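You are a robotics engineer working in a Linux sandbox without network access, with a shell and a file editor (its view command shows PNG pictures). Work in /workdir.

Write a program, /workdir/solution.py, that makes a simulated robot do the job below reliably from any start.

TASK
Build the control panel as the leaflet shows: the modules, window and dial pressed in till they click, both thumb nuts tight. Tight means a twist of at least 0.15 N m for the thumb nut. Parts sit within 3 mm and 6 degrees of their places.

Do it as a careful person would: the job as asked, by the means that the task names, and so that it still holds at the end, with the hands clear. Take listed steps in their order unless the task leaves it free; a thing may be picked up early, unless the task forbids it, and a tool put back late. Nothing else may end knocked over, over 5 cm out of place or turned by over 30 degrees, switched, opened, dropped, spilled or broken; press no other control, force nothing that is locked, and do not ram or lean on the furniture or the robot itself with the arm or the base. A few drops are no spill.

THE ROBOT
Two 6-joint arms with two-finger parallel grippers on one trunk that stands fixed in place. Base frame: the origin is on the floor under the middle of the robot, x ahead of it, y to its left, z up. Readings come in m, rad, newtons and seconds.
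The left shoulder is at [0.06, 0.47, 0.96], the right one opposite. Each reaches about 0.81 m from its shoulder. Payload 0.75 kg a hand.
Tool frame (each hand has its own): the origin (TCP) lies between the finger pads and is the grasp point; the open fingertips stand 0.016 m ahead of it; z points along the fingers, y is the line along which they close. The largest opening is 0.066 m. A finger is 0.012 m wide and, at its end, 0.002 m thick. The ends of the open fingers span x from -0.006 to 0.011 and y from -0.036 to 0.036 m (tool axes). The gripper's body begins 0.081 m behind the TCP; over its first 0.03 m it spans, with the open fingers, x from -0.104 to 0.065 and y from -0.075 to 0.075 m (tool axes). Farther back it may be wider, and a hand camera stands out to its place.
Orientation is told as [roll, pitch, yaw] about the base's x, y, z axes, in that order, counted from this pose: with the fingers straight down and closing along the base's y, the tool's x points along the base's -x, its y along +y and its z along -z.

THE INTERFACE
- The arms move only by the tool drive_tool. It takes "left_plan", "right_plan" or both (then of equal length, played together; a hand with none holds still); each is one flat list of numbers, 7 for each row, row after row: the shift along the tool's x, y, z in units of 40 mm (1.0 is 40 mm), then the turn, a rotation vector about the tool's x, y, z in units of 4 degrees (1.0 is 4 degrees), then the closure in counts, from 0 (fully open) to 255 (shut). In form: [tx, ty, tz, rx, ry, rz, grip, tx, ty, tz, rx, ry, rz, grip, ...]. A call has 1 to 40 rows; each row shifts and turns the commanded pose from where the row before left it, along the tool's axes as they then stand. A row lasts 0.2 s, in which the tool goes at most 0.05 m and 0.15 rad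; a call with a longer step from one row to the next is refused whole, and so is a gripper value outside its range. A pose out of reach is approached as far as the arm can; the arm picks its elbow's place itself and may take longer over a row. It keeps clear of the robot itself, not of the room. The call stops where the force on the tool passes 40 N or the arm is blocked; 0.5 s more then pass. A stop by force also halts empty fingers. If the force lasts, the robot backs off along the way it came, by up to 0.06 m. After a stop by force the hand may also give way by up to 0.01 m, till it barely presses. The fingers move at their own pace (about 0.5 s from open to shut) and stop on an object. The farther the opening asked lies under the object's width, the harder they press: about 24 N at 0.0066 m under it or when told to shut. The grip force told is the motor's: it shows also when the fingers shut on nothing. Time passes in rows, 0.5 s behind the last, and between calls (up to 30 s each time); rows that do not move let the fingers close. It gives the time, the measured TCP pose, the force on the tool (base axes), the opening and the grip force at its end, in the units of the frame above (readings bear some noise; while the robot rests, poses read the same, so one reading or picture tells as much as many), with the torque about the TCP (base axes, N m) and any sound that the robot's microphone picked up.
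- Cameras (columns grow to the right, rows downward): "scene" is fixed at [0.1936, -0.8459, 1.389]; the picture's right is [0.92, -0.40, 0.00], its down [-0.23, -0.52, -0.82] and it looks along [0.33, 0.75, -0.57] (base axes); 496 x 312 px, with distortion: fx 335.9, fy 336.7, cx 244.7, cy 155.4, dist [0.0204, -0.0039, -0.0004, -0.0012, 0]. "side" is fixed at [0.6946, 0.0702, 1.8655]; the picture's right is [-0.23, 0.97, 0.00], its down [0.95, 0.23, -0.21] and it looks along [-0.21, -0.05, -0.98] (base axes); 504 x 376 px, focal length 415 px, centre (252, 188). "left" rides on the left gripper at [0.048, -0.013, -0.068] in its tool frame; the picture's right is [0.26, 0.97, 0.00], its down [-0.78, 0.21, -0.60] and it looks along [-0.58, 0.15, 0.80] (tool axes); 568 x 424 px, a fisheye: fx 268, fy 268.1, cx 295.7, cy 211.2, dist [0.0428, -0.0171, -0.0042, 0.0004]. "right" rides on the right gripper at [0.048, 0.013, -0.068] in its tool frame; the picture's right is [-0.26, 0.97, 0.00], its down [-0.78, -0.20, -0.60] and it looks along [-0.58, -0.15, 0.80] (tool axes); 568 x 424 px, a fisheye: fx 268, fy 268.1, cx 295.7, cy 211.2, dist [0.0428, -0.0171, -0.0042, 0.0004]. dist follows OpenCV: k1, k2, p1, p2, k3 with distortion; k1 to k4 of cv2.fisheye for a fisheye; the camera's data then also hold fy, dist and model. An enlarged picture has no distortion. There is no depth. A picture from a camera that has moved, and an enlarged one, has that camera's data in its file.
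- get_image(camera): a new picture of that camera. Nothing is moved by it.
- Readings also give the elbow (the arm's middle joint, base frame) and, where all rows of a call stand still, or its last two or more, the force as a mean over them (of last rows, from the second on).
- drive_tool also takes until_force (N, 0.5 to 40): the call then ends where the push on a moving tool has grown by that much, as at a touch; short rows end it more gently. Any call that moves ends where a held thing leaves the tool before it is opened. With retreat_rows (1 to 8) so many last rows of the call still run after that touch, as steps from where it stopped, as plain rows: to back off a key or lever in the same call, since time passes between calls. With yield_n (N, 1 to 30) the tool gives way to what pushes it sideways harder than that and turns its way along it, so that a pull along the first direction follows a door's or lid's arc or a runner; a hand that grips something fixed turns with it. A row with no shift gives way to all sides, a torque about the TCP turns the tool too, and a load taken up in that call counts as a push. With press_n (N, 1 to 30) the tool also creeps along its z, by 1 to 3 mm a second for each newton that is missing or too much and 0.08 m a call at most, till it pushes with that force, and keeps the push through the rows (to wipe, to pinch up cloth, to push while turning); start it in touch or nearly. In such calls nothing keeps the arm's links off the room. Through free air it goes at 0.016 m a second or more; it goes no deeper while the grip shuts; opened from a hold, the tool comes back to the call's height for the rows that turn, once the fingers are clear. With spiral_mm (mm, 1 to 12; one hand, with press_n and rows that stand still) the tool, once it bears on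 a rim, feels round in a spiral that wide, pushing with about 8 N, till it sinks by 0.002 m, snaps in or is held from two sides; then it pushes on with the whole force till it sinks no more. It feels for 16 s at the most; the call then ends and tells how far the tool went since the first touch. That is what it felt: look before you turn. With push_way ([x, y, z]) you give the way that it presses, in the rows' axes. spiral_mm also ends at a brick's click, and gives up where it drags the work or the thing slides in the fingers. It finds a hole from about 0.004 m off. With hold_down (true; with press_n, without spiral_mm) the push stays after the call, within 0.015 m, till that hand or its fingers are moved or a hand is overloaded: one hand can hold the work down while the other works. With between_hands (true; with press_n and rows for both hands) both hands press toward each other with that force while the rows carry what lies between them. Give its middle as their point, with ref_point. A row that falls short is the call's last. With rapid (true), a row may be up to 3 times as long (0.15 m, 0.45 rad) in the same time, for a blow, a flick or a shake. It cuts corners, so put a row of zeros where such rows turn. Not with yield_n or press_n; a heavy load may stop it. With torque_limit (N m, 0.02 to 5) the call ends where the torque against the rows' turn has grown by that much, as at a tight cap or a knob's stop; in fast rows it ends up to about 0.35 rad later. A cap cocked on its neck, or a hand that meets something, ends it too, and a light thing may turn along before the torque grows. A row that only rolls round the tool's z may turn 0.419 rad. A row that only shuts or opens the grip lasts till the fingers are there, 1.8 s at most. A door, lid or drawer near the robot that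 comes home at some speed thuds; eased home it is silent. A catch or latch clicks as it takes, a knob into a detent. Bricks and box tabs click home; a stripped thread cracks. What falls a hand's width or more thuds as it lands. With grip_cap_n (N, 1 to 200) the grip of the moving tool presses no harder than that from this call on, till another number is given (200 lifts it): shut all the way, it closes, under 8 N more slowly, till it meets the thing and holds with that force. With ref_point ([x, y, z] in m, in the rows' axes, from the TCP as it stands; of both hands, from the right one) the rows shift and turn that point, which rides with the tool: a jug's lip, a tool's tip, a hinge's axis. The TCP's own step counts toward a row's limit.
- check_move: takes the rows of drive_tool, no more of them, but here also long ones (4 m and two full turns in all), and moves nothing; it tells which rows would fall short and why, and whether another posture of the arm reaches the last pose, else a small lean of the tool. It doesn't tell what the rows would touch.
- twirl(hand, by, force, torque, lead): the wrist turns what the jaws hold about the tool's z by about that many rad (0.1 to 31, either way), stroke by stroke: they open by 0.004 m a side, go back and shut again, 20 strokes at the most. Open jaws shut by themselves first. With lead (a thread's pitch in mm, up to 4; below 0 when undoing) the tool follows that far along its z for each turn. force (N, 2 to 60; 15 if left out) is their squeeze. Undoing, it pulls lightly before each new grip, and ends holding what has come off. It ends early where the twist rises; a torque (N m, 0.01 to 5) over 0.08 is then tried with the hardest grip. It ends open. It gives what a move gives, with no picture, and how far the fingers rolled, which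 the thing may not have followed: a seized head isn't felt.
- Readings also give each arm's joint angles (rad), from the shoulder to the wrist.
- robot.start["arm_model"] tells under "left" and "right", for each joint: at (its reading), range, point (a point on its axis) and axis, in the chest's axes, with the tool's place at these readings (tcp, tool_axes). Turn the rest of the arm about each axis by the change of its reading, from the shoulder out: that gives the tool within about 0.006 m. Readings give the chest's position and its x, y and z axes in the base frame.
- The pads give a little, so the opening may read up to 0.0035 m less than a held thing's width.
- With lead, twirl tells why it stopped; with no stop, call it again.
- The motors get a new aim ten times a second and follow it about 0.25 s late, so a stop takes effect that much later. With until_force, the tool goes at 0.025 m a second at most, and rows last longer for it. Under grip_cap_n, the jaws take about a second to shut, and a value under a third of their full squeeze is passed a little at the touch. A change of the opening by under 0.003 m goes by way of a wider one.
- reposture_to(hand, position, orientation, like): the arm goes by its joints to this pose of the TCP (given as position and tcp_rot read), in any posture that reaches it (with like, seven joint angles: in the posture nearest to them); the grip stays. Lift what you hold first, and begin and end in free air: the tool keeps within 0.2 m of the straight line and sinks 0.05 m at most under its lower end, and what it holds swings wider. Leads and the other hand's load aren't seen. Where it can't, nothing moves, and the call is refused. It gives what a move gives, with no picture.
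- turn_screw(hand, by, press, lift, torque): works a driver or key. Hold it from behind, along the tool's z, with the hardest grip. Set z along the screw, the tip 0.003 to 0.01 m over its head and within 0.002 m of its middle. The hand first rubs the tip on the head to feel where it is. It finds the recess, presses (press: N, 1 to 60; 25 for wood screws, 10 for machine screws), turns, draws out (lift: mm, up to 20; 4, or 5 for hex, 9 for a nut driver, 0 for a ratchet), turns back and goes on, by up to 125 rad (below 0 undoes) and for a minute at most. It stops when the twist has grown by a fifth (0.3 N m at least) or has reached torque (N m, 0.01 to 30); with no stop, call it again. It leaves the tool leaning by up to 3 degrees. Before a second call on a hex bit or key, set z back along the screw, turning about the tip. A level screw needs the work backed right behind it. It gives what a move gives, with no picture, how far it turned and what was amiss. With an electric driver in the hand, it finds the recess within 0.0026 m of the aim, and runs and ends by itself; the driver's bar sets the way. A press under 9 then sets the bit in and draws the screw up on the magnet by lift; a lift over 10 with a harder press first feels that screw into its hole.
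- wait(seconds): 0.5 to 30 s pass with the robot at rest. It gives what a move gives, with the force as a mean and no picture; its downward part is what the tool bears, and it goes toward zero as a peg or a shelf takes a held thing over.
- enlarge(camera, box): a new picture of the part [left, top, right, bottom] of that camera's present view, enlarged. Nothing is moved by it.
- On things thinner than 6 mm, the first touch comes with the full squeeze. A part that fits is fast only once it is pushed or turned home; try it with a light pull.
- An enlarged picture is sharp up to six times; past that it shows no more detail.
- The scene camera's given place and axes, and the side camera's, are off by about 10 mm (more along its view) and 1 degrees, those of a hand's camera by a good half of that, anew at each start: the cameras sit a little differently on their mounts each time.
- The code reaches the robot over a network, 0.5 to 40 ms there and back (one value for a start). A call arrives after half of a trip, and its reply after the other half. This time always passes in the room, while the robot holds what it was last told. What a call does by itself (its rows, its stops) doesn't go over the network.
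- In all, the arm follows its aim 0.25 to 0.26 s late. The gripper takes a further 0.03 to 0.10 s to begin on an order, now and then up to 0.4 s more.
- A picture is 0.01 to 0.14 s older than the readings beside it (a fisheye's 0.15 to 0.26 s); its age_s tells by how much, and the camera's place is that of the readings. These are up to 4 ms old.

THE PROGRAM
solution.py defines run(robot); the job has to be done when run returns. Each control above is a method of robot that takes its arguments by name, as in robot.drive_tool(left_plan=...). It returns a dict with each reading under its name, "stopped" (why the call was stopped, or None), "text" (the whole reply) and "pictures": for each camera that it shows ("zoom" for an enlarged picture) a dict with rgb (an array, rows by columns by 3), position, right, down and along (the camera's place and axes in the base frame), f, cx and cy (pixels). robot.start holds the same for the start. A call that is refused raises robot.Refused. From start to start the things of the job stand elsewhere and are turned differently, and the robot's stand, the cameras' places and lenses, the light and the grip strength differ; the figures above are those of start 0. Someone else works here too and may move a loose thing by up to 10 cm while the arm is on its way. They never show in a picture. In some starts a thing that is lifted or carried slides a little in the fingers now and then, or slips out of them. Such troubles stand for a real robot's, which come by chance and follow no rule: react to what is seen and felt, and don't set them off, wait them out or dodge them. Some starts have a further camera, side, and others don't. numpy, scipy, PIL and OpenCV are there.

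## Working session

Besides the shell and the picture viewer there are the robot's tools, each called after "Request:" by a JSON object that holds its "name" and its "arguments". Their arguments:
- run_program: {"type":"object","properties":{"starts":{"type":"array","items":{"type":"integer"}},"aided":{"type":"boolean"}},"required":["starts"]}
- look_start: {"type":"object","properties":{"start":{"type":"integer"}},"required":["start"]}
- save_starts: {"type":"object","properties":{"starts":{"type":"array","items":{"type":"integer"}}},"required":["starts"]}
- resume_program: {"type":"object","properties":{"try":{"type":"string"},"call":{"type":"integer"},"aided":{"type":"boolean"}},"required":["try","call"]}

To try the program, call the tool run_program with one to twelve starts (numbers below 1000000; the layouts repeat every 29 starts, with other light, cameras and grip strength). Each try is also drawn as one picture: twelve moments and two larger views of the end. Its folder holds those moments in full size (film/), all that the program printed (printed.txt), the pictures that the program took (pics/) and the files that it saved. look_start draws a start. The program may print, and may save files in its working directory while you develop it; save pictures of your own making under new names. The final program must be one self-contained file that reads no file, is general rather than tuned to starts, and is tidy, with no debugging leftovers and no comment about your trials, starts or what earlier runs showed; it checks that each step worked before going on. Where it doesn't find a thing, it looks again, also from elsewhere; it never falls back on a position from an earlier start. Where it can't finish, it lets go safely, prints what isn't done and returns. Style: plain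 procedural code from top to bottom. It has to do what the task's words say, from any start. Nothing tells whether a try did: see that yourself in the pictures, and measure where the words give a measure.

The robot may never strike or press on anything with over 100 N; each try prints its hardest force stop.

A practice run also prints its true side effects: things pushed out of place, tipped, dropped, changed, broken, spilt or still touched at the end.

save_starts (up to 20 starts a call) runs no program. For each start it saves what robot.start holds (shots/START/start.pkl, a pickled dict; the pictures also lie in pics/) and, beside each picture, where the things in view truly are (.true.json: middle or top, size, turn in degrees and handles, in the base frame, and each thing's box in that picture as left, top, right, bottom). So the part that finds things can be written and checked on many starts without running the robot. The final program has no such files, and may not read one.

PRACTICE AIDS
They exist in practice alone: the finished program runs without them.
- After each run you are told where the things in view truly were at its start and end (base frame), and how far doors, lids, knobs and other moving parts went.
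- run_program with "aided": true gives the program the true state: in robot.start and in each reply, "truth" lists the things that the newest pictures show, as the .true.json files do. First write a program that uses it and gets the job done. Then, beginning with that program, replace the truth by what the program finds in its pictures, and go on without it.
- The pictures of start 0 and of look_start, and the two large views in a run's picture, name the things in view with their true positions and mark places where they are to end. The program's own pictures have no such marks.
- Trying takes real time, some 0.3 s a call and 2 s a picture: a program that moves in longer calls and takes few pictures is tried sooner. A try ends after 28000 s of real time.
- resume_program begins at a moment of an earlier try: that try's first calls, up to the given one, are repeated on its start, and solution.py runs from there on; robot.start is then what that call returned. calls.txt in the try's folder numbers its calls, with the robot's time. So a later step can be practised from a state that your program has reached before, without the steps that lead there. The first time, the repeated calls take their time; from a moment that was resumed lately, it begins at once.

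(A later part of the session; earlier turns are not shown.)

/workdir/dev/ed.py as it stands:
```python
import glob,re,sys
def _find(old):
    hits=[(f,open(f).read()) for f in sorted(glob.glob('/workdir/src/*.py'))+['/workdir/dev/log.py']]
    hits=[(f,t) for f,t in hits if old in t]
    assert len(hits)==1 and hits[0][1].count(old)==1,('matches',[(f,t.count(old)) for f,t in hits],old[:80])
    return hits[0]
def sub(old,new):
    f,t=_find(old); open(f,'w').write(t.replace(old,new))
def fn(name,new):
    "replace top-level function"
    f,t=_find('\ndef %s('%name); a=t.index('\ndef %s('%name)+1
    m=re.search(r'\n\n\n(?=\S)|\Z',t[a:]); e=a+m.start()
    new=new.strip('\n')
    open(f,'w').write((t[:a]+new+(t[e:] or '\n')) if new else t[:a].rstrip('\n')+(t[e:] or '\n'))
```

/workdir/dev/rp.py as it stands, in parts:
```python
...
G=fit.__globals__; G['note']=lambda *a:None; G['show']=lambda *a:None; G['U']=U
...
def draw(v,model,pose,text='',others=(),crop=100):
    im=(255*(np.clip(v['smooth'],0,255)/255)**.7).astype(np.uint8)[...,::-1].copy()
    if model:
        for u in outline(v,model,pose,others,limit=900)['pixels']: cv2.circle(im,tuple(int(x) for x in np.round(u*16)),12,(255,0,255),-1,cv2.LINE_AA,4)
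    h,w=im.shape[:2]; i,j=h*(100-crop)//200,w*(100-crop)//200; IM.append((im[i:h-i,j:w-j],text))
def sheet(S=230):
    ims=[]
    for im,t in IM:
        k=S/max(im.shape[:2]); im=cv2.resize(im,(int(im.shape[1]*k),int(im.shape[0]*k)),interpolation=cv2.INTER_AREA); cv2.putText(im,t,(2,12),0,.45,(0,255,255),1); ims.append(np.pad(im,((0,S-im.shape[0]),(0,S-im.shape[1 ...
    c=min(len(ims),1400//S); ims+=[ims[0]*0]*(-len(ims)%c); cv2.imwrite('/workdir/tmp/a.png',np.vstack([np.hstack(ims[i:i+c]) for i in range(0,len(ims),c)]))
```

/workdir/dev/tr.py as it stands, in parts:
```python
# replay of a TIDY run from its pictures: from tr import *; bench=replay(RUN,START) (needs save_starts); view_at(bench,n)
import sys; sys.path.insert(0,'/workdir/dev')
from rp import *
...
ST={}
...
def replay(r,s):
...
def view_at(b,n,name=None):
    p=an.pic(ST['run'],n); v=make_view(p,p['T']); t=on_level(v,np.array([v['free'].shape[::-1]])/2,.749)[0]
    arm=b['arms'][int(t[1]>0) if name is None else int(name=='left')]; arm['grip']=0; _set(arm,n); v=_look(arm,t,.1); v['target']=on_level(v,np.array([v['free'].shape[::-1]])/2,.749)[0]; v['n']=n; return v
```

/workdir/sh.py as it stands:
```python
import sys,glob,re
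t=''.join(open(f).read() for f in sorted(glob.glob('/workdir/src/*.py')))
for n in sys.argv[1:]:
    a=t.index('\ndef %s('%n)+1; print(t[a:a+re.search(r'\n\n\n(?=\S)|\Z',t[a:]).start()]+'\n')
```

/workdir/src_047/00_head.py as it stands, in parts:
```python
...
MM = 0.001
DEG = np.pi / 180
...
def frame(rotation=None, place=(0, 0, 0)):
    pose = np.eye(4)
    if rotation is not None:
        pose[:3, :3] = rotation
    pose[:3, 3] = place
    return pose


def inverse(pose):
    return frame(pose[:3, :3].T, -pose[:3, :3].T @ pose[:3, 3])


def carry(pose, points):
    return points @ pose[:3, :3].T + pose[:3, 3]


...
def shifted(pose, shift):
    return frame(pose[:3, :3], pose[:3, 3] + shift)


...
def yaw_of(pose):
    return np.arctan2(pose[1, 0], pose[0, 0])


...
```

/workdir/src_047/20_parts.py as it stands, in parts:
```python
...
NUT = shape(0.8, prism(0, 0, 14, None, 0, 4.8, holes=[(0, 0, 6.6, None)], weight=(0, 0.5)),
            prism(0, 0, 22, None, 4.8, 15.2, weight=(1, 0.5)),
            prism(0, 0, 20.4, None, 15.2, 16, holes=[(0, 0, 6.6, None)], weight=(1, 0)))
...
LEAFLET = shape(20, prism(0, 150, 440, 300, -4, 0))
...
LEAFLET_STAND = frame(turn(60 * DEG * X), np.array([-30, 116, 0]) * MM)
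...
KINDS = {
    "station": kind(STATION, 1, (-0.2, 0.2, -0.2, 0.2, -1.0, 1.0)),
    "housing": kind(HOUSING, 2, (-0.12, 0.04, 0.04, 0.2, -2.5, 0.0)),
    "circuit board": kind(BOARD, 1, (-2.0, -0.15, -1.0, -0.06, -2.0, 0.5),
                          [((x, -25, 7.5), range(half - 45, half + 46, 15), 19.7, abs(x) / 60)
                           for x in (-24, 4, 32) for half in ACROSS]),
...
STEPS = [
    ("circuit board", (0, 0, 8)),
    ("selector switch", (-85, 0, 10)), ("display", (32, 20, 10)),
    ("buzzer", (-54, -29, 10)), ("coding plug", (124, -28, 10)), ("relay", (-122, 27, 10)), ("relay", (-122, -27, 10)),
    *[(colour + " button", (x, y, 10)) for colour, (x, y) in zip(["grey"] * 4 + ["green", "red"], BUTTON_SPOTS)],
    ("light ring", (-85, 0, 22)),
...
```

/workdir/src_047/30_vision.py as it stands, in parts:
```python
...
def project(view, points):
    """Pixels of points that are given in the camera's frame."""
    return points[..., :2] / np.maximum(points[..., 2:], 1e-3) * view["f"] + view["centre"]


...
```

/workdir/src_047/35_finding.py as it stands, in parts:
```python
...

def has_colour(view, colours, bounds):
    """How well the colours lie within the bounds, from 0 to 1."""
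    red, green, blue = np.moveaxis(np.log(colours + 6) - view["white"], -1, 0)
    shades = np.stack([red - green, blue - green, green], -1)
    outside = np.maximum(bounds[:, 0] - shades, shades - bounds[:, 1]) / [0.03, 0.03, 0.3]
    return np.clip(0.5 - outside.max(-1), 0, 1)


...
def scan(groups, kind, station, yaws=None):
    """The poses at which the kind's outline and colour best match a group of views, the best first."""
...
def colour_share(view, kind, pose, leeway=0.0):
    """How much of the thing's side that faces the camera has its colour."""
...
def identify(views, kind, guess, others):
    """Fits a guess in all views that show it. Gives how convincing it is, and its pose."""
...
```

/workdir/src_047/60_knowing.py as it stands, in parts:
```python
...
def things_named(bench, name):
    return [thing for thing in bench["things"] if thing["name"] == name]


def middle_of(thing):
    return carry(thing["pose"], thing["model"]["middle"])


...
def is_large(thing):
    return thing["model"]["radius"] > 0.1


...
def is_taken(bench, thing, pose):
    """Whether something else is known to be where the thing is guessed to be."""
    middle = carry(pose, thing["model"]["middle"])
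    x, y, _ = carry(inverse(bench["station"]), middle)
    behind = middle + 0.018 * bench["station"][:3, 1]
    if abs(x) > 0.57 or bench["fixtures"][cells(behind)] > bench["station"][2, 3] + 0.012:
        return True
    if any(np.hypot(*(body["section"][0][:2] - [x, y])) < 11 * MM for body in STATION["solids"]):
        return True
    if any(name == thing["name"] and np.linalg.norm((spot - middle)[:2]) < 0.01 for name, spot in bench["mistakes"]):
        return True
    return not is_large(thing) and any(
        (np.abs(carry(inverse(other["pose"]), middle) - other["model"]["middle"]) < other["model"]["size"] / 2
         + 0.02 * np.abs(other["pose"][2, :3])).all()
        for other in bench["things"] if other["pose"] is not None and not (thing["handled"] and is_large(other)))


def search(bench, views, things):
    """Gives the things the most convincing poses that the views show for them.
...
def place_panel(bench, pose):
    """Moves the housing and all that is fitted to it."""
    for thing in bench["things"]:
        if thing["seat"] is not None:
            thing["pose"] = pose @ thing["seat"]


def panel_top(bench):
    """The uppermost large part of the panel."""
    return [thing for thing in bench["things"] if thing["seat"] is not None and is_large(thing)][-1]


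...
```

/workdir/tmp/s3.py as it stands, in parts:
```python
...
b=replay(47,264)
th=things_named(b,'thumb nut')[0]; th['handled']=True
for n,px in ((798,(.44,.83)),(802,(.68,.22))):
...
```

View /workdir/tmp/a.png

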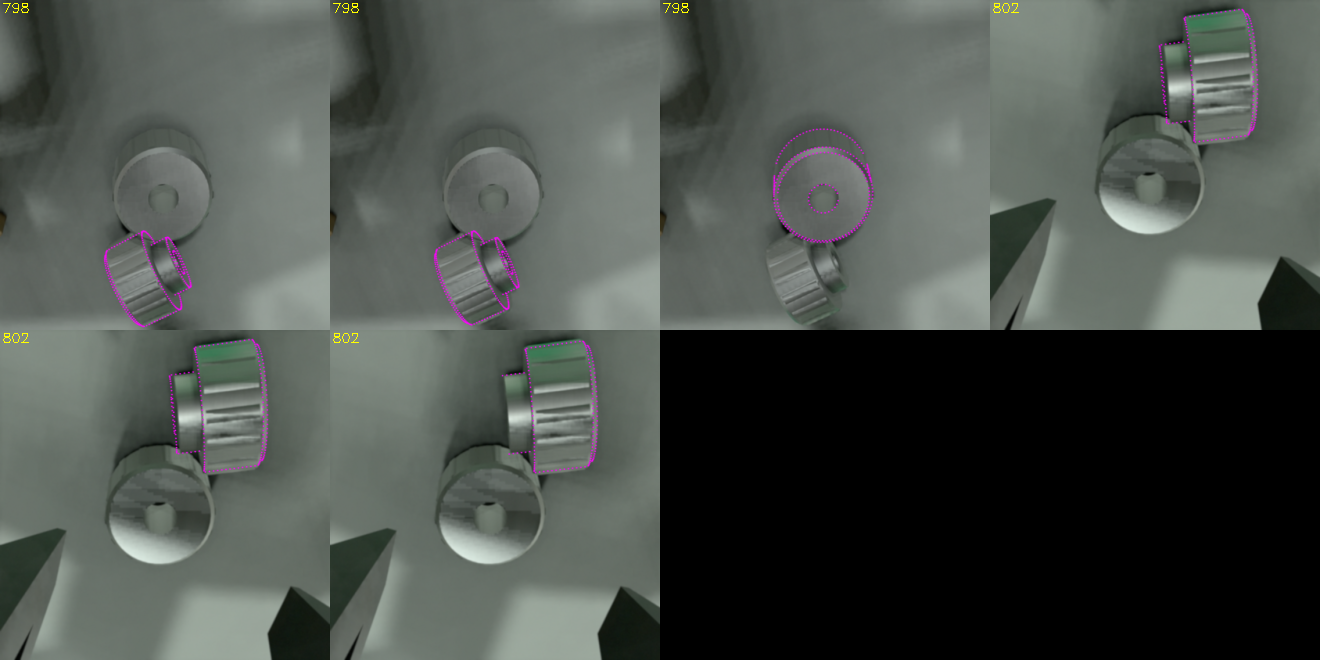

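```bash
cd /workdir; cat src/30_vision.py | sed -n 1,170p; python3 sh.py look make_view
```

```text
# ---------------------------------------------------------------- fitting shapes to pictures

def project(view, points):
    """Pixels of points that are given in the camera's frame."""
    return points[..., :2] / np.maximum(points[..., 2:], 1e-3) * view["f"] + view["centre"]


def on_level(view, pixels, height):
    """Where the rays through the pixels meet the level at that height."""
    rays = np.c_[(pixels - view["centre"]) / view["f"], np.ones(len(pixels))] @ view["pose"][:3, :3].T
    eye = view["pose"][:3, 3]
    return eye + rays * ((height - eye[2]) / np.minimum(rays[:, 2:], -1e-3))


def sample(image, pixels):
    pixels = pixels.astype(np.float32)
    return cv2.remap(image, pixels[..., 0], pixels[..., 1], cv2.INTER_LINEAR, borderMode=cv2.BORDER_REPLICATE)


def in_sight(view, pixels):
    """Which pixels lie in the picture and not on the hand's own fingers."""
    height, width = view["free"].shape
    column, row = np.round(pixels).astype(int).T
    inside = (column > 2) & (column < width - 3) & (row > 2) & (row < height - 3)
    return inside & view["free"][np.clip(row, 0, height - 1), np.clip(column, 0, width - 1)]


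def outline(view, model, pose, others=(), limit=600, clip=True):
    """The model's visible edge points, their normals in the picture, their shades and weights."""
    to_camera = inverse(view["pose"]) @ pose
    eye = inverse(to_camera)[:3, 3]
    edges = model["edges"]
    points, keep = edge_points(edges, eye)
    seen = carry(to_camera, points)
    keep &= seen[:, 2] > 0.02
    if clip:
        keep &= in_sight(view, project(view, seen))
    index = np.flatnonzero(keep)
    if len(index) > limit:
        index = index[np.linspace(0, len(index) - 1, limit).astype(int)]
    index = index[~hidden(model, points[index], eye)]
    for other_model, other_pose in others:
        over = inverse(other_pose) @ pose
        index = index[~hidden(other_model, carry(over, points[index]), carry(over, eye))]
    edges, seen = edges[index], seen[index]
    pixels = project(view, seen)
    along = unit(project(view, seen + 1e-4 * edges[:, 3:6] @ to_camera[:3, :3].T) - pixels)
    outward = project(view, seen + 1e-4 * edges[:, 6:9] @ to_camera[:3, :3].T) - pixels
    normals = along[:, ::-1] * [1, -1]
    normals[(normals * outward).sum(1) < 0] *= -1
    return {"index": index, "points": points[index], "pixels": pixels, "normals": normals,
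            "shade": edges[:, 13], "weight": edges[:, 14]}


def edge_candidates(view, line, reach):
    """The edges in the picture along each normal: their offsets in pixels and strengths from 0 to 1."""
    steps = np.arange(-reach - 2, reach + 3)
    normals = line["normals"]
    spots = line["pixels"][:, None] + steps[:, None] * normals[:, None]
    aside = 1.6 * normals[:, None, ::-1] * [1, -1]
    profile = sum(sample(view["smooth"], spots + k * aside) for k in (-1, 0, 1)) / 3
    slope = (profile[:, 2:] - profile[:, :-2]) / 2
    size = np.sqrt((slope ** 2).mean(2))
    size[slope.sum(2) * line["shade"][:, None] > 0] *= 0.1
    before, here, after = size[:, :-2], size[:, 1:-1], size[:, 2:]
    floor = view["noise"] + 0.012 * profile[:, 2:-2].mean(2)
    peak = (here > before) & (here >= after) & (here > floor)
    offsets = steps[2:-2] + np.clip(0.5 * (after - before) / (2 * here - before - after + 1e-6), -0.5, 0.5)
    strength = np.where(peak, (here - floor) / (here + 1.5 * floor), 0)
    best = np.argsort(-strength, axis=1)[:, :6]
    return np.take_along_axis(offsets, best, 1), np.take_along_axis(strength, best, 1)


def edge_motion(view, line, pose):
    """How far the pose has moved the outline along its normals, and the derivative by a step."""
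    arms = line["points"] @ pose[:3, :3].T
    seen = carry(inverse(view["pose"]), arms + pose[:3, 3])
    normals = line["normals"]
    moved = ((project(view, seen) - line["pixels"]) * normals).sum(1)
    slope = np.c_[normals, -(normals * seen[:, :2]).sum(1) / seen[:, 2]] * (view["f"] / seen[:, 2:])
    slope = slope @ view["pose"][:3, :3].T
    return moved, np.c_[slope, np.cross(arms, slope)]


def fit(view, model, pose, doubt, others=(), reach=12):
    """Draws the model onto the edges of the picture, held to the given pose as its doubt says.

    Gives the pose, the information that the picture adds, and the share of the outline that lies on an edge.
    """
    stiffness, prior = np.linalg.inv(doubt), pose
    for reach, widths in ((reach, np.geomspace(reach / 2, 1.6, 8)), (5, (2.0, 1.5, 1.2, 1.0, 1.0))):
        line = outline(view, model, pose, others)
        if len(line["points"]) < 16:
            return {"pose": pose, "information": np.zeros((6, 6)), "share": 0.0}
        offsets, strength = edge_candidates(view, line, int(reach))
        for width in widths:
            moved, slope = edge_motion(view, line, pose)
            misses = offsets - moved[:, None]
            votes = strength * np.exp(-0.5 * (misses / width) ** 2)
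            total = votes.sum(1)
            weights = line["weight"] / (total + 0.15) * min(1.0, 60 / len(total)) / (0.6 * width) ** 2
            information = slope.T @ (slope * (weights * total)[:, None])
            pull = slope.T @ (weights * (votes * misses).sum(1)) + stiffness @ difference(prior, pose)
            pose = nudged(pose, np.linalg.solve(information + stiffness, pull))
    found = (np.minimum(3 * strength, 1) * np.exp(-0.5 * (misses / 1.5) ** 2)).max(1)
    return {"pose": pose, "information": information, "share": np.average(found, weights=line["weight"])}


def directions(image, noise):
    """The direction of the edge at each pixel as a doubled angle, weighted by its clearness."""
    dx, dy = (cv2.Sobel(image, cv2.CV_32F, *order, scale=1 / 8) for order in ((1, 0), (0, 1)))
    xx, yy, xy, light = (v @ np.full(3, 1 / 3, np.float32) for v in (dx * dx, dy * dy, dx * dy, image))
    doubled = np.dstack([xx - yy, 2 * xy]) / (xx + yy + (noise + 0.03 * light) ** 2)[..., None]
    return cv2.GaussianBlur(doubled, (0, 0), 0.7)


def direction_map(view, shrink):
    if shrink not in view["maps"]:
        image = cv2.resize(view["smooth"], None, fx=1 / shrink, fy=1 / shrink, interpolation=cv2.INTER_AREA)
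        free = cv2.resize(view["free"].astype(np.float32), image.shape[1::-1], interpolation=cv2.INTER_AREA)
        view["maps"][shrink] = directions(image, view["noise"]) * free[..., None]
    return view["maps"][shrink]


def slide(view, model, pose, radius, shrink, others=()):
    """Slides the model's outline up to radius pixels over the picture; gives the best score and pose."""
    line = outline(view, model, pose, others, limit=260)
    if len(line["index"]) < 12:
        return -1.0, pose
    span = int(np.ceil(radius / shrink))
    padded = np.pad(direction_map(view, shrink), ((span + 1,) * 2, (span + 1,) * 2, (0, 0)))
    nx, ny = line["normals"].T
    wanted = (np.c_[nx * nx - ny * ny, 2 * nx * ny] * line["weight"][:, None]).astype(np.float32)
    column, row = (np.round((line["pixels"] + 0.5) / shrink - 0.5).astype(int) + 1).T
    windows = np.lib.stride_tricks.sliding_window_view(padded, (2 * span + 1,) * 2, axis=(0, 1))
    scores = np.tensordot(wanted, windows[row, column], 2) / line["weight"].sum()
    steps = np.arange(-span, span + 1)
    scores -= 0.04 * (steps[:, None] ** 2 + steps ** 2) / span ** 2
    i, j = np.unravel_index(np.argmax(scores), scores.shape)
    middle = line["pixels"].mean(0) - view["centre"]
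    rays = unit(np.array([[*middle, view["f"]], [*(middle + shrink * steps[[j, i]]), view["f"]]]))
    depth = carry(inverse(view["pose"]) @ pose, line["points"]).mean(0)
    return float(scores[i, j]), shifted(pose, view["pose"][:3, :3] @ (rays[1] - rays[0]) * np.linalg.norm(depth))


def seek(view, model, pose, shift, angle, others=(), tilt=2.0):
    """Fits a large model that may be shift mm from the pose in any direction, and turned by angle degrees."""
    sight = pose[:3, 3] - view["pose"][:3, 3]
    radius = shift * MM * view["f"] / np.linalg.norm(sight)
    guesses = [nudged(pose, np.r_[depth * MM * unit(sight), yaw * DEG * Z])
               for depth in np.linspace(-0.7, 0.7, 2 * (shift // 8) + 1) * shift * (shift >= 8)
               for yaw in np.linspace(-angle, angle, 2 * int(angle / 1.5) + 1)]
    slid = sorted((slide(view, model, guess, radius, 3, others) for guess in guesses), key=lambda s: -s[0])
    return max((fit(view, model, guess, spread(shift, [tilt, tilt, max(angle, tilt)]), others) for _, guess in slid[:3]),
               key=lambda found: found["share"])


def make_view(picture, pose):
    """Prepares an enlarged picture, taken by a camera at pose, for fitting."""
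    image = picture["rgb"].astype(np.float32)
    smooth = cv2.GaussianBlur(image, (0, 0), 0.8)
    noise = 1.5 * float(np.median(np.abs(smooth[::4, 2:] - smooth[::4, :-2])))
    return {"smooth": smooth, "noise": max(noise, 0.3), "f": picture["f"], "pose": pose, "maps": {},
            "centre": np.array([picture["cx"], picture["cy"]]) - 0.5, "free": np.ones(image.shape[:2], bool)}
def look(arm, points, margin=0.0):
    """An enlarged picture of the points, and of margin metres round them, ready for fitting."""
    lens = arm["lens"]
    mount = camera_mount(arm, arm["errors"])
    seen = carry(inverse(tool_pose(arm) @ mount), np.atleast_2d(points))
    angle = np.arctan2(np.linalg.norm(seen[:, :2], axis=1), seen[:, 2])[:, None].clip(0, 1.2)
    radius = lens["f"] * angle * np.polyval([*lens["dist"][::-1], 1], angle ** 2)
    pixels = [lens["cx"], lens["cy"]] + radius * unit(seen[:, :2])
    border = lens["f"] * np.arctan(margin / np.linalg.norm(seen, axis=1, keepdims=True))
    height, width = lens["rgb"].shape[:2]
    low = np.clip((pixels - border).min(0), [50, 0], [width - 110, height - 80])
    high = np.clip((pixels + border).max(0), low + 80, [width - 30, height])
    picture = arm["robot"].enlarge(camera=arm["name"], box=[float(v) for v in (*low, *high)])["pictures"]["zoom"]
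    view = dict(make_view(picture, tool_pose(arm) @ mount), target=np.atleast_2d(points).mean(0), white=arm["white"])
    covered = np.zeros(view["free"].shape, np.uint8)
    for side in (-1, 1):
        for piece in (FINGER, KNUCKLE):
            corners = project(view, carry(inverse(mount), on_finger(piece, side, arm["gap"])))
            cv2.fillConvexPoly(covered, cv2.convexHull(corners.clip(-2e4, 2e4).astype(np.int32)), 1)
    view["free"] = cv2.distanceTransform(1 - covered, cv2.DIST_L2, 3) > 2 + 0.006 * view["f"]
    return view

def make_view(picture, pose):
    """Prepares an enlarged picture, taken by a camera at pose, for fitting."""
    image = picture["rgb"].astype(np.float32)
    smooth = cv2.GaussianBlur(image, (0, 0), 0.8)
    noise = 1.5 * float(np.median(np.abs(smooth[::4, 2:] - smooth[::4, :-2])))
    return {"smooth": smooth, "noise": max(noise, 0.3), "f": picture["f"], "pose": pose, "maps": {},
            "centre": np.array([picture["cx"], picture["cy"]]) - 0.5, "free": np.ones(image.shape[:2], bool)}
```

```bash
cd /workdir; cat > tmp/s2.py <<'E'
import sys; sys.path.insert(0,'/workdir/dev')
from tr import *
b=replay(47,264)
K=KINDS['thumb nut']; th=things_named(b,'thumb nut')[0]; th['handled']=True
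print([None if t['pose'] is None else middle_of(t)*1e3 for t in things_named(b,'thumb nut')], b['station'][:3,3]*1e3)
for t in b['things']: t['pose']=None
for n in (686,725,1028,1072,1152,1306):
    v=view_at(b,n)
    f=scan([[v]],K,b['station'])
    print(n,v['target']*1e3)
    for s,p in f:
        m=carry(p,NUT['middle'])
        if np.hypot(*(m[:2]-[.383,.048]))<.015:
          sup,p2=identify([v],th,p,[])
          print('   ',round(s,2),m*1e3,'up',round(p[2,2],1),'sup',round(sup,2),'col',round(colour_share(v,th,p2),2))
E
python3 tmp/s2.py
```

```text
[array([317.6,  -7.1, 755.2]), array([ 568.1, -221.5,  755.3])] [533.1 211.6 747.8]
686 [367.1   6.4 749. ]
    0.71 [379.6  45.  755.8] up 1.0 sup 1.08 col 0.68
    0.67 [382.6  52.  755.8] up 1.0 sup 1.03 col 0.73
    0.43 [382.6  51.  758.8] up 0.0 sup 1.11 col 0.75
    0.35 [393.6  39.  758.8] up 0.0 sup 0.71 col 0.96
725 [362.6  56.7 749. ]
    0.77 [382.9  51.  755.8] up 1.0 sup 1.0 col 0.72
    0.48 [382.9  50.  758.8] up 0.0 sup 1.12 col 0.75
    0.48 [377.9  43.  758.8] up 0.0 sup 0.95 col 0.65
1028 [369.3   6.2 749. ]
    0.7 [380.5  46.4 755.8] up 1.0 sup 1.05 col 0.67
    0.66 [385.5  53.4 755.8] up 1.0 sup 1.02 col 0.73
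    0.48 [384.5  53.4 758.8] up 0.0 sup 1.18 col 0.8
1072 [363.   56.9 749. ]
    0.76 [385.3  52.3 755.8] up 1.0 sup 0.98 col 0.69
    0.73 [381.3  44.3 755.8] up 1.0 sup 1.04 col 0.64
    0.52 [384.3  51.3 758.8] up 0.0 sup 1.12 col 0.71
    0.46 [377.3  43.3 758.8] up 0.0 sup 0.93 col 0.67
1152 [386.5  88.2 749. ]
    0.76 [385.7  51.3 755.8] up 1.0 sup 1.05 col 0.75
    0.49 [382.7  50.3 758.8] up 0.0 sup 1.24 col 0.86
1306 [367.6   4.5 749. ]
    0.71 [381.1  45.  755.8] up 1.0 sup 1.08 col 0.68
    0.66 [385.1  53.  755.8] up 1.0 sup 0.98 col 0.7
    0.45 [385.1  53.  758.8] up 0.0 sup 1.21 col 0.8
```

```bash
cd /workdir; python3 sh.py drive take_readings move; sed -n 628,646p runs/047_start264/calls.txt | cut -c1-200; cat src/80_job.py
```

```text
def drive(arm, aims, rest=0, **options):
    """Commands the joint angles in aims one row each, then rests for so many rows."""
    last, plan = chain(arm, arm["angles"] + arm["lag"])[0], []
    for angles in aims:
        pose = chain(arm, angles)[0]
        step = inverse(last) @ pose
        shift, vector = step[:3, 3], turn_vector(step[:3, :3])
        count = int(max(np.linalg.norm(shift) / 0.049, np.linalg.norm(vector) / (0.44 if "rapid" in options else 0.148))) + 1
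        for k in range(count):
            plan += [*(turn(-vector * k / count) @ shift / count / 0.04), *(vector / count / (4 * DEG)), arm["grip"]]
        last = pose
    plan += [0, 0, 0, 0, 0, 0, arm["grip"]] * rest
    aim = aims[-1] if len(aims) else arm["angles"] + arm["lag"]
    for first in range(0, len(plan), 280):
        rows = [float(number) for number in plan[first:first + 280]]
        reply = arm["robot"].drive_tool(**{arm["name"] + "_plan": rows}, **options)
        take_readings(arm, reply)
        arm["lag"] = aim - arm["angles"]
        if reply["stopped"]:
            arm["lag"], arm["in step"] = np.zeros(6), False
            raise RuntimeError(reply["stopped"])
        if "out of reach" in reply["text"]:
            arm["lag"], arm["in step"] = np.clip(arm["lag"], *(LAG + 0.5 * LAG_BY_REACH)), False
            raise RuntimeError(f"the {arm['name']} arm falls short")
    return reply

def take_readings(arm, reply):
    name = arm["name"]
    rotation = Rotation.from_euler("xyz", reply[name + "_tcp_rot"]).as_matrix() @ TOOL_DOWN
    arm["read"] = frame(rotation, reply[name + "_position"])
    arm["angles"] = solve(arm, arm["read"], np.array(reply[name + "_joint angles"])[JOINTS])
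    arm["gap"] = reply[name + "_finger_gap"]
    arm["sounds"] += re.findall("snap|pop", str(reply.get("heard")))

def move(arm, *poses, pace=1.0, rest=0):
    """Takes the tool along straight lines through the poses."""
    if not arm["in step"]:
        get_in_step(arm)
    legs = zip((tool_pose(arm), *poses), poses)
    push(arm, [(pose, np.zeros(3)) for start, end in legs for pose in between(arm, start, end, pace)], rest)

628 839.5 s drive_tool
629 840.4 s reposture_to
630 844.3 s drive_tool
631 844.3 s enlarge
632 845.2 s reposture_to
633 847.3 s drive_tool
634 847.4 s enlarge
635 848.2 s reposture_to
636 850.4 s drive_tool
637 850.4 s enlarge
638 851.3 s reposture_to
639 854.4 s drive_tool
640 854.4 s enlarge
641 855.3 s reposture_to
642 857.2 s drive_tool
643 857.3 s enlarge
644 858.1 s reposture_to
645 860.3 s drive_tool
646 860.3 s enlarge


# ---------------------------------------------------------------- sliding the panel into reach

def dragged(pose, stud, shifts):
    """The panel's poses on the way, as one stud is drawn along by each of the shifts and the far end trails it."""
    lever, ways = pose[:3, :3] @ stud, np.linspace(0, shifts, 20, axis=1)
    off = np.arctan2(np.cross(lever, shifts)[:, 2], shifts @ lever)[:, None]
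    yaws = off - 2 * np.arctan(np.tan(off / 2) * np.exp(-np.linalg.norm(ways, axis=2) / 0.31))
    turns = Rotation.from_rotvec(yaws.reshape(-1, 1) * Z).as_matrix().reshape(*yaws.shape, 3, 3)
    poses = np.tile(pose, (*yaws.shape, 1, 1))
    poses[..., :3, :3] = turns @ pose[:3, :3]
    poses[..., :3, 3] += lever + ways - turns @ lever
    return poses


def loose_parts(bench):
    """The small parts that have been found and aren't fitted yet."""
    return [thing for thing in bench["things"] if thing["seat"] is None and thing["pose"] is not None and not is_large(thing)]


def nut_on(bench, stud):
    spot = carry(bench["things"][0]["pose"], stud + 42 * MM * Z)
    return next((nut for nut in things_named(bench, "thumb nut") if is_near(nut, spot, 0.012)), None)


def best_slide(bench, stud, places, leeway):
    """The slide by this stud that brings the places best into reach: its gain, its poses, and the parts in its way."""
    pose, station = bench["things"][0]["pose"], bench["station"]
    x, y = np.mgrid[-0.252:0.253:0.009, -0.15:0.031:0.005].reshape(2, -1)
    shifts = np.vstack([np.zeros(3), np.c_[x, y, 0 * x] @ station[:3, :3].T])
    paths = dragged(pose, stud, shifts)
    parts = loose_parts(bench)
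    middles = (np.reshape([middle_of(part) for part in parts], (-1, 3)) - paths[..., None, :3, 3]) @ paths[..., :3, :3]
    gaps = np.linalg.norm(np.maximum(np.abs(middles[..., :2]) - HOUSING["size"][:2] / 2, 0), axis=-1).min(1)
    in_way = gaps < np.minimum(gaps[0] - MM, [part["model"]["radius"] + 0.01 for part in parts])
    spots = np.vstack([stud, np.array(places) * MM]) @ paths[:, -1, :3, :3].transpose(0, 2, 1) + paths[:, -1, None, :3, 3]
    spans = np.array([np.linalg.norm((spots - arm["shoulder"])[..., :2], axis=2) for arm in bench["arms"]])
    handle = np.maximum(spans[:, :1, 0], spans[:, :, 0]).min(0)
    costs = ((np.maximum(spans.min(0)[:, 1:] - UPRIGHT_SPAN, 0) / leeway) ** 2).mean(1)
    costs += (paths[:, -1, :3, 0] @ station[:3, 1] / 0.3) ** 4 + np.linalg.norm(shifts, axis=1) / 0.2 + 0.4 * in_way.sum(1)
    costs[1:] += (np.maximum(handle[1:] - 0.66, 0) / 0.03) ** 4
    heights = height_map(bench, [thing for thing in bench["things"] if thing["seat"] is not None or not is_large(thing)])
    room = cv2.distanceTransform((np.abs(heights - station[2, 3]) < MM).astype(np.uint8), cv2.DIST_L2, 3) * CELL
    border = rim(HOUSING["solids"][0]["section"], 4 * MM)[0]
    for i in np.argsort(costs):
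        margins = room[cells(border @ paths[i, :, :3, :3].transpose(0, 2, 1) + paths[i, :, None, :3, 3])]
        if (margins >= np.minimum(margins[0] - MM, 6 * MM)).all():
            return {"gain": costs[0] - costs[i], "stud": stud, "path": paths[i],
                    "in way": [part for part, blocking in zip(parts, in_way[i]) if blocking]}


def slide_panel(bench, stud, end):
    """Grips the stud, or the nut that sits loose on it, and slides the panel along by it."""
    housing, nut = bench["things"][0], nut_on(bench, stud)
    shift = (carry(end, stud) - carry(housing["pose"], stud)) * [1, 1, 0]
    housing["pinches"] = [(stud / MM + 45 * Z, ANY_WAY, 22, 0) if nut else (stud / MM + 40 * Z, ANY_WAY, 6, 0)]
    onward = np.array([strain(arm, shifted(housing["pose"], shift) @ grips_of(housing)[0]) for arm in bench["arms"]])
    choice = best_grip(bench, housing, onward, danger_zones(height_map(bench, [housing, nut])))
    if choice["cost"] >= 80:
        raise RuntimeError("the stud is out of reach")
    arm = choice["arm"]
    note(" slide panel", arm["name"], choice["cost"], stud[0], shift / MM, difference(end, housing["pose"]) / U)
    grasp(bench, housing, choice)
    start = tool_pose(arm)
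    riders = [(part, inverse(housing["pose"]) @ part["pose"]) for part in loose_parts(bench) if is_on_panel(bench, part, 0)]
    try:
        move(arm, shifted(start, shift), pace=0.15)
        for force in (1.5, 3, 4.5, 6):
            miss = (shift - difference(tool_pose(arm), start)[:3]) * [1, 1, 0]
            if np.linalg.norm(miss) > 3 * MM:
                push(arm, [(shifted(start, shift), force * unit(miss))], 2)
    finally:
        shift = difference(tool_pose(arm), start)[:3] * [1, 1, 0]
        place_panel(bench, dragged(housing["pose"], stud, shift[None])[0, -1])
        for part, place in riders:
            part["pose"] = housing["pose"] @ place
        release(bench, arm, choice["gap"])
    find_panel(bench)
    note(" slid panel", shift / MM, difference(end, housing["pose"]) / U)


def bring_into_reach(bench, places, leeway):
    """Slides the panel till these places on it are handy, after clearing its way."""
    studs = [np.array([x, y, 0]) * MM for x, y in POST_SPOTS]
    studs = [stud for stud in studs if not nut_on(bench, stud) or nut_on(bench, stud)["seat"] is None]
    unfitted = [thing for thing in bench["things"] if thing["seat"] is None and thing["name"] != "thumb nut"]
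    if not studs or any(thing["pose"] is not None and is_on_panel(bench, thing) and is_large(thing) for thing in unfitted):
        return
    for _ in range(5):
        slide = max((best_slide(bench, stud, places, leeway) for stud in studs), key=lambda slide: slide["gain"])
        if slide["gain"] < 0.15:
            break
        bench["lane"] = slide["path"]
        for part in slide["in way"]:
            find(bench, part)
            put_aside(bench, part)
        if not slide["in way"]:
            slide_panel(bench, slide["stud"], slide["path"][-1])
    bench["lane"] = []


# ---------------------------------------------------------------- the job

def is_seated(bench, thing, seat):
    """Whether the part, which has just been looked at, is in its seat; a nut may still be up its stud."""
    if np.linalg.norm(difference(thing["pose"], bench["things"][0]["pose"] @ seat)[:3]) > 0.03:
        return False
    if is_large(thing):
        off = inverse(levelled(bench, bench["things"][0]["pose"], seat)) @ thing["pose"]
        note(" seated?", difference(off, np.eye(4)) / U)
        return abs(yaw_of(off)) < 10 * DEG and np.abs(carry(off, thing["model"]["corners"][::2])[:, 2]).max() < 6 * MM
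    view = look(nearest_arm(bench, middle_of(thing)), middle_of(thing), 0.14)
    if not sight_panel(bench, view):
        find_panel(bench)
    goal = min(goals_of(bench, thing, seat), key=lambda goal: np.linalg.norm(difference(thing["pose"], goal)[3:]))
    if thing["name"] == "thumb nut":
        goal = shifted(goal, np.clip(thing["pose"][2, 3] - goal[2, 3], 0, 6 * MM) * Z)
    sight, miss = unit(middle_of(thing) - view["pose"][:3, 3]), middle_of(thing) - carry(goal, thing["model"]["middle"])
    angles = np.abs(difference(thing["pose"], goal)[3:]) / DEG
    note(" seated?", miss / MM, angles)
    return (np.linalg.norm(miss - 0.55 * (miss @ sight) * sight) < 3 * MM
            and np.hypot(*angles[:2]) < (12 if thing["name"] == "dial" else 8) and (angles[2] < 5 or len(thing["alike"]) >= 24))


def press_home(bench, thing):
    """Presses the part while a click is missing, and again as long as that makes a sound."""
    for _ in range(3):
        heard = len(bench["sounds"])
        if thing["name"] in CLICKING and clicks_missing(bench):
            tap(bench, thing)
        if len(bench["sounds"]) == heard:
            break


def mend_pops(bench, spot):
    """If a fitted part has been heard to pop out, presses the ones that lie open, the nearest to the spot first."""
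    covered = panel_top(bench)["model"] is FASCIA
    fitted = [thing for thing in bench["things"] if thing["seat"] is not None and (thing["model"] is SELECTOR or not covered)]
    for thing in sorted(fitted, key=lambda thing: np.linalg.norm(middle_of(thing) - spot)) * 2:
        try:
            press_home(bench, thing)
        except RuntimeError as trouble:
            recover(bench, trouble)


def upend(thing):
    """Takes the other end for the top of a block that sits in its socket but won't click."""
    if not thing["upended"]:
        height = thing["model"]["size"][2] / MM
        thing["pinches"] = thing["pinches"] + [((x, y, height - z), *rest) for (x, y, z), *rest in thing["pinches"]]
    thing["upended"], thing["pose"] = True, tipped(thing, thing["pose"], 180)
    note("UPEND", thing["name"])


def clear_shaft(bench, dial):
    """Takes a dial that sits badly off the selector switch, and presses that home again if it has come loose."""
    bench["sounds"].remove("due")
    try:
        if is_on_panel(bench, dial, 0):
            take_off_dial(bench, dial)
        mend_pops(bench, middle_of(dial))
        if clicks_missing(bench):
            raise LookupError("the selector switch has come loose and won't click again")
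        bench["sounds"].clear()
    finally:
        bench["sounds"].insert(0, "due")


def is_done(bench, thing, seat):
    """Looks for the part, and if it is in its seat, makes it fast. Tells whether that has come about."""
    name, sounds = thing["name"], bench["sounds"]
    find(bench, thing)
    seated = is_seated(bench, thing, seat)
    if name == "dial" and ("pop" in sounds or is_on_panel(bench, thing, 0) and not seated):
        # A loose selector switch can't be pressed home through the dial.
        clear_shaft(bench, thing)
        find(bench, thing)
        return False
    if not seated and is_large(thing) and is_near(thing, carry(bench["things"][0]["pose"], seat[:3, 3]), 0.035):
        bear_down(bench, thing, seat)
        find(bench, thing)
        seated = is_seated(bench, thing, seat)
    if not seated:
        return False
    if name == "thumb nut":
        screw_down(bench, thing)
    press_home(bench, thing)
    if name == "dial" and "pop" in sounds:
        raise RuntimeError("the selector switch has come loose")
    if name not in CLICKING or "snap" in sounds:
        return True
    if name in BLOCKS:
        upend(thing)
    return False


def recover(bench, trouble):
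    """Frees the hands after a mishap. If the panel is amiss, seeks it, and puts its top back down if that has come up."""
    note("TROUBLE", str(trouble)[:150])
    with suppress(RuntimeError):
        let_go(bench)
        try:
            if "panel" in str(trouble):
                find_panel(bench)
        except RuntimeError:
            top, last = panel_top(bench), bench["things"][0]["pose"]
            find(bench, top)
            top["pose"] = max(top["pose"] @ top["alike"], key=lambda pose: pose[:3, 0] @ last[:3, 0])
            place_panel(bench, top["pose"] @ inverse(top["seat"]))
            if top["model"] is not HOUSING and not is_seated(bench, top, top["seat"]):
                bear_down(bench, top, top["seat"])


def fit_part(bench, steps):
    """Does the first of these steps of the leaflet, looking and trying again till it is done."""
    name, place = steps[0]
    later = [place for name, place in steps if name != "thumb nut"]
    seat = frame(None, np.array(place) * MM)
    spot = carry(bench["things"][0]["pose"], seat[:3, 3])
    loose = [thing for thing in things_named(bench, name) if thing["seat"] is None]
    thing = min(loose, key=lambda t: 9 if t["pose"] is None else np.linalg.norm(middle_of(t) - spot))
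    bench["sounds"][:] = ["due"] * (name in CLICKING)
    for attempt in range(20):
        try:
            note("STEP", 19 - len(steps), name, attempt, "call", calls(bench))
            if name == "thumb nut":
                bring_into_reach(bench, [place, *later], [0.008] + [1 if steps[1][0] == name else 0.05] * len(later))
            elif not has_clicked(bench) and (name == "selector switch" or attempt > 2 and name != "circuit board"):
                bring_into_reach(bench, later, [0.06 / np.clip(attempt - 2, 1, 4)] + [0.06] * len(later[1:]))
            if has_clicked(bench) or is_done(bench, thing, seat):
                break
            carry_toward_seat(bench, thing, seat)
        except (RuntimeError, ValueError) as trouble:
            recover(bench, trouble)
    else:
        raise LookupError(f"the {name} can't be fitted")
    thing["seat"] = seat
    place_panel(bench, panel_top(bench)["pose"] @ inverse(panel_top(bench)["seat"]))
    if name not in ("dial", "window"):
        mend_pops(bench, spot)
    if clicks_missing(bench):
        raise LookupError("a fitted part has come loose and won't click again")
    note("DONE", name, bench["sounds"])


def get_ready(arms):
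    """Calibrates the arms and looks over the bench, more than once if need be. Gives what is known of the bench."""
    for tries_left in (2, 1, 0):
        try:
            bench = take_stock(arms, calibrate_arms(arms))
            find_front(bench)
            return bench
        except RuntimeError as trouble:
            note("TROUBLE", trouble)
            if not tries_left:
                raise


def run(robot):
    robot = Log(robot)
    arms = [make_arm(robot, name) for name in ("right", "left")]
    mishaps = (LookupError, RuntimeError, ValueError, robot.Refused)
    bench, steps = None, STEPS
    try:
        bench = get_ready(arms)
        # The nut on the robot's left comes first, since there is more room to slide the panel to the right.
        studs = iter(sorted(POST_SPOTS, key=lambda spot: -spot[0] * bench["things"][0]["pose"][1, 0]))
        steps = [(name, (*next(studs), place[2]) if name == "thumb nut" else place) for name, place in STEPS]
        while steps:
            fit_part(bench, steps)
            steps.pop(0)
        print("The control panel is built.")
    except mishaps as trouble:
        note("GIVE UP", __import__("traceback").format_exc())
        print(f"Stopped: {trouble}. Not done: {', '.join(name for name, _ in steps)}.")
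        if bench:
            with suppress(*mishaps):
                let_go(bench)
    for arm in arms:
        with suppress(*mishaps):
            park(arm)
```

```bash
cd /workdir/dev; python3 - <<'E'
from ed import *
sub('''def has_colour(view, colours, bounds):''','''def blanked(view, shapes):
    """The view without what these models cover, each at its pose."""
    free = view["free"].astype(np.uint8)
    for model, pose in shapes:
        low, high = model["corners"].min(0) - 4 * MM, model["corners"].max(0) + 4 * MM
        seen = carry(inverse(view["pose"]) @ pose, low + (high - low) * np.mgrid[:1:20j, :1:20j, :1:2j].reshape(3, -1).T)
        pixels = project(view, seen[seen[:, 2] > 0.03]).astype(np.int32)
        if len(pixels):
            cv2.fillConvexPoly(free, cv2.convexHull(pixels), 0)
    return dict(view, free=free > 0, maps={})


def has_colour(view, colours, bounds):''')
E
cd ..; python3 sh.py shape | head -40; cat > tmp/s4.py <<'E'
import sys,time; sys.path.insert(0,'/workdir/dev')
from tr import *
b=replay(47,264)
G['note']=print
groups={'s1':[n for n in ST['all'] if 648<=n<=695],'s2':[n for n in ST['all'] if 725<=n<=776],'s3':[n for n in ST['all'] if 990<=n<=1037],'s4':[n for n in ST['all'] if 1072<=n<=1123],'s5':[n for n in ST['all'] if 1152<=n<=1203]}
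b['things'][0]['seat']=np.eye(4)
for t,(name,place) in zip(b['things'][1:],STEPS):
    if name not in('thumb nut','dial','window'): t['seat']=frame(None,np.array(place)*MM)
th=things_named(b,'thumb nut')[0]; th['handled']=True
for g,ns in groups.items():
    views=[view_at(b,n) for n in ns]
    top=panel_top(b)
    s,p=scan([views],top,shifted(b['station'],.02*Z),np.arange(-120,-60,1)*DEG)[0]; place_panel(b,p@inverse(top['seat']))
    print(g,len(ns),s,p[:3,3]*1e3,yaw_of(p)/DEG)
    views=[blanked(v,[(LEAFLET,b['station']@LEAFLET_STAND)]) for v in views]
    mat=[blanked(v,[(t['model'],t['pose']) for t in b['things'] if is_large(t)]) for v in views]
    for vs in (mat,views):
        b['mistakes']=[]
        for k in range(3):
            t0=time.time(); search(b,vs,[th])
            if th['pose'] is None: break
            b['mistakes'].append((th['name'],middle_of(th)))
        print('--',round(time.time()-t0))
    if g=='s3':
        for v in mat:
            v=dict(v,smooth=v['smooth']*np.where(v['free'][...,None],1,[1,.5,.5])); draw(v,None,None,str(v['n']))
        sheet(170)
E
python3 tmp/s4.py
```

```text
def shape(pitch, *prisms):
    """Samples the edges of the prisms every pitch mm.

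    A row of edges holds: point, tangent, the normals of the two faces, bevel, shade, weight.
    A cylinder's flanks are its axis with the radius as bevel and no faces.
    """
    pitch *= MM
    rows = []

    def add(points, tangent, first, second, bevel, shade, weight):
        columns = [np.broadcast_to(v, points.shape) for v in (points, tangent, first, second, [bevel, shade, weight])]
        if weight:
            rows.append(np.hstack(columns))

    for body in prisms:
        foot, top, (top_weight, side_weight) = body["foot"], body["top"], body["weight"]
        for section, sign in [(body["section"], 1)] + [(hole, -1) for hole in body["holes"]]:
            bevel = body["bevel"]
            points, normals = rim(section, pitch)
            normals = sign * normals
            points = points - bevel * normals
            add(points + (top - bevel) * Z, np.cross(Z, normals), normals, Z, bevel, body["shade"], top_weight)
            if top == foot:
                continue
            add(points + (foot + bevel) * Z, np.cross(Z, normals), normals, -Z, bevel, 0, side_weight)
            count = int((top - foot - 2 * bevel) / pitch + 0.3)
            if sign < 0 or count < 2:
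                continue
            (x, y, a, b), is_round = section
            line = [x, y, foot + bevel] + ((np.arange(count) + 0.5) / count * (top - foot - 2 * bevel))[:, None] * Z
            for i in (-1, 1):
                if is_round:
                    add(line, i * Z, 0, 0, a, 0, side_weight)
                else:
                    for j in (-1, 1):
                        add(line + [i * (a - bevel), j * (b - bevel), 0], Z, i * X, j * Y, bevel, 0, side_weight)
    solids = [body for body in prisms if body["top"] > body["foot"]]
    skin = np.vstack([rim(body["section"], 3 * pitch)[0] + height * Z
                      for body in solids for height in (body["foot"], body["top"])])
    low, high = skin.min(0), skin.max(0)
s1 16 1.1902450799942015 [529.8 211.2 767.8] -90.0
 search thumb nut 2.0823128853706487 [791.7 505.5 759.2]
 search thumb nut 1.9458282622871392 [801.6 601.2 754.3]
 search thumb nut 1.774854599237175 [378.3  45.8 755. ]
-- 5
-- 5
s2 16 1.2146206378936766 [529.6 211.1 767.8] -90.0
 search thumb nut 2.1008472057401546 [792.2 506.  759.6]
 search thumb nut 1.9188340014937055 [808.  600.4 755.6]
 search thumb nut 1.8859014242020793 [806.3 563.  759.4]
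-- 5
-- 5
s3 16 1.1828823566436766 [511.2 245.8 767.8] -96.0
 search thumb nut 2.0712308612671038 [793.  505.7 759.2]
 search thumb nut 2.069481795331922 [792.4 620.2 752.3]
 search thumb nut 1.9523217856140453 [806.9 573.6 757.4]
-- 6
 search thumb nut 1.9689681511608454 [465.2 269.7 761.6]
-- 6
s4 16 1.222239065170288 [509.8 245.4 767.8] -96.0
 search thumb nut 1.9770105896450088 [793.5 618.6 754.4]
 search thumb nut 1.9365125434959491 [807.8 600.3 756. ]
 search thumb nut 1.9105094219293663 [804.2 620.1 757.7]
-- 5
 search thumb nut 2.362167686578978 [546.6 148.1 758.6]
 search thumb nut 2.2838630895436163 [543.8 123.6 758.7]
 search thumb nut 2.3082247556975237 [554.9 228.2 759. ]
-- 5
s5 16 1.2253968000411986 [509.9 246.4 767.8] -96.0
 search thumb nut 1.8721841638020291 [810.7 547.3 758.4]
 search thumb nut 1.868747469048478 [383.8  48.1 753.4]
 search thumb nut 1.8333586694050807 [834.5  28.6 765.3]
-- 5
 search thumb nut 1.8333586694050807 [834.5  28.6 765.3]
-- 5
```

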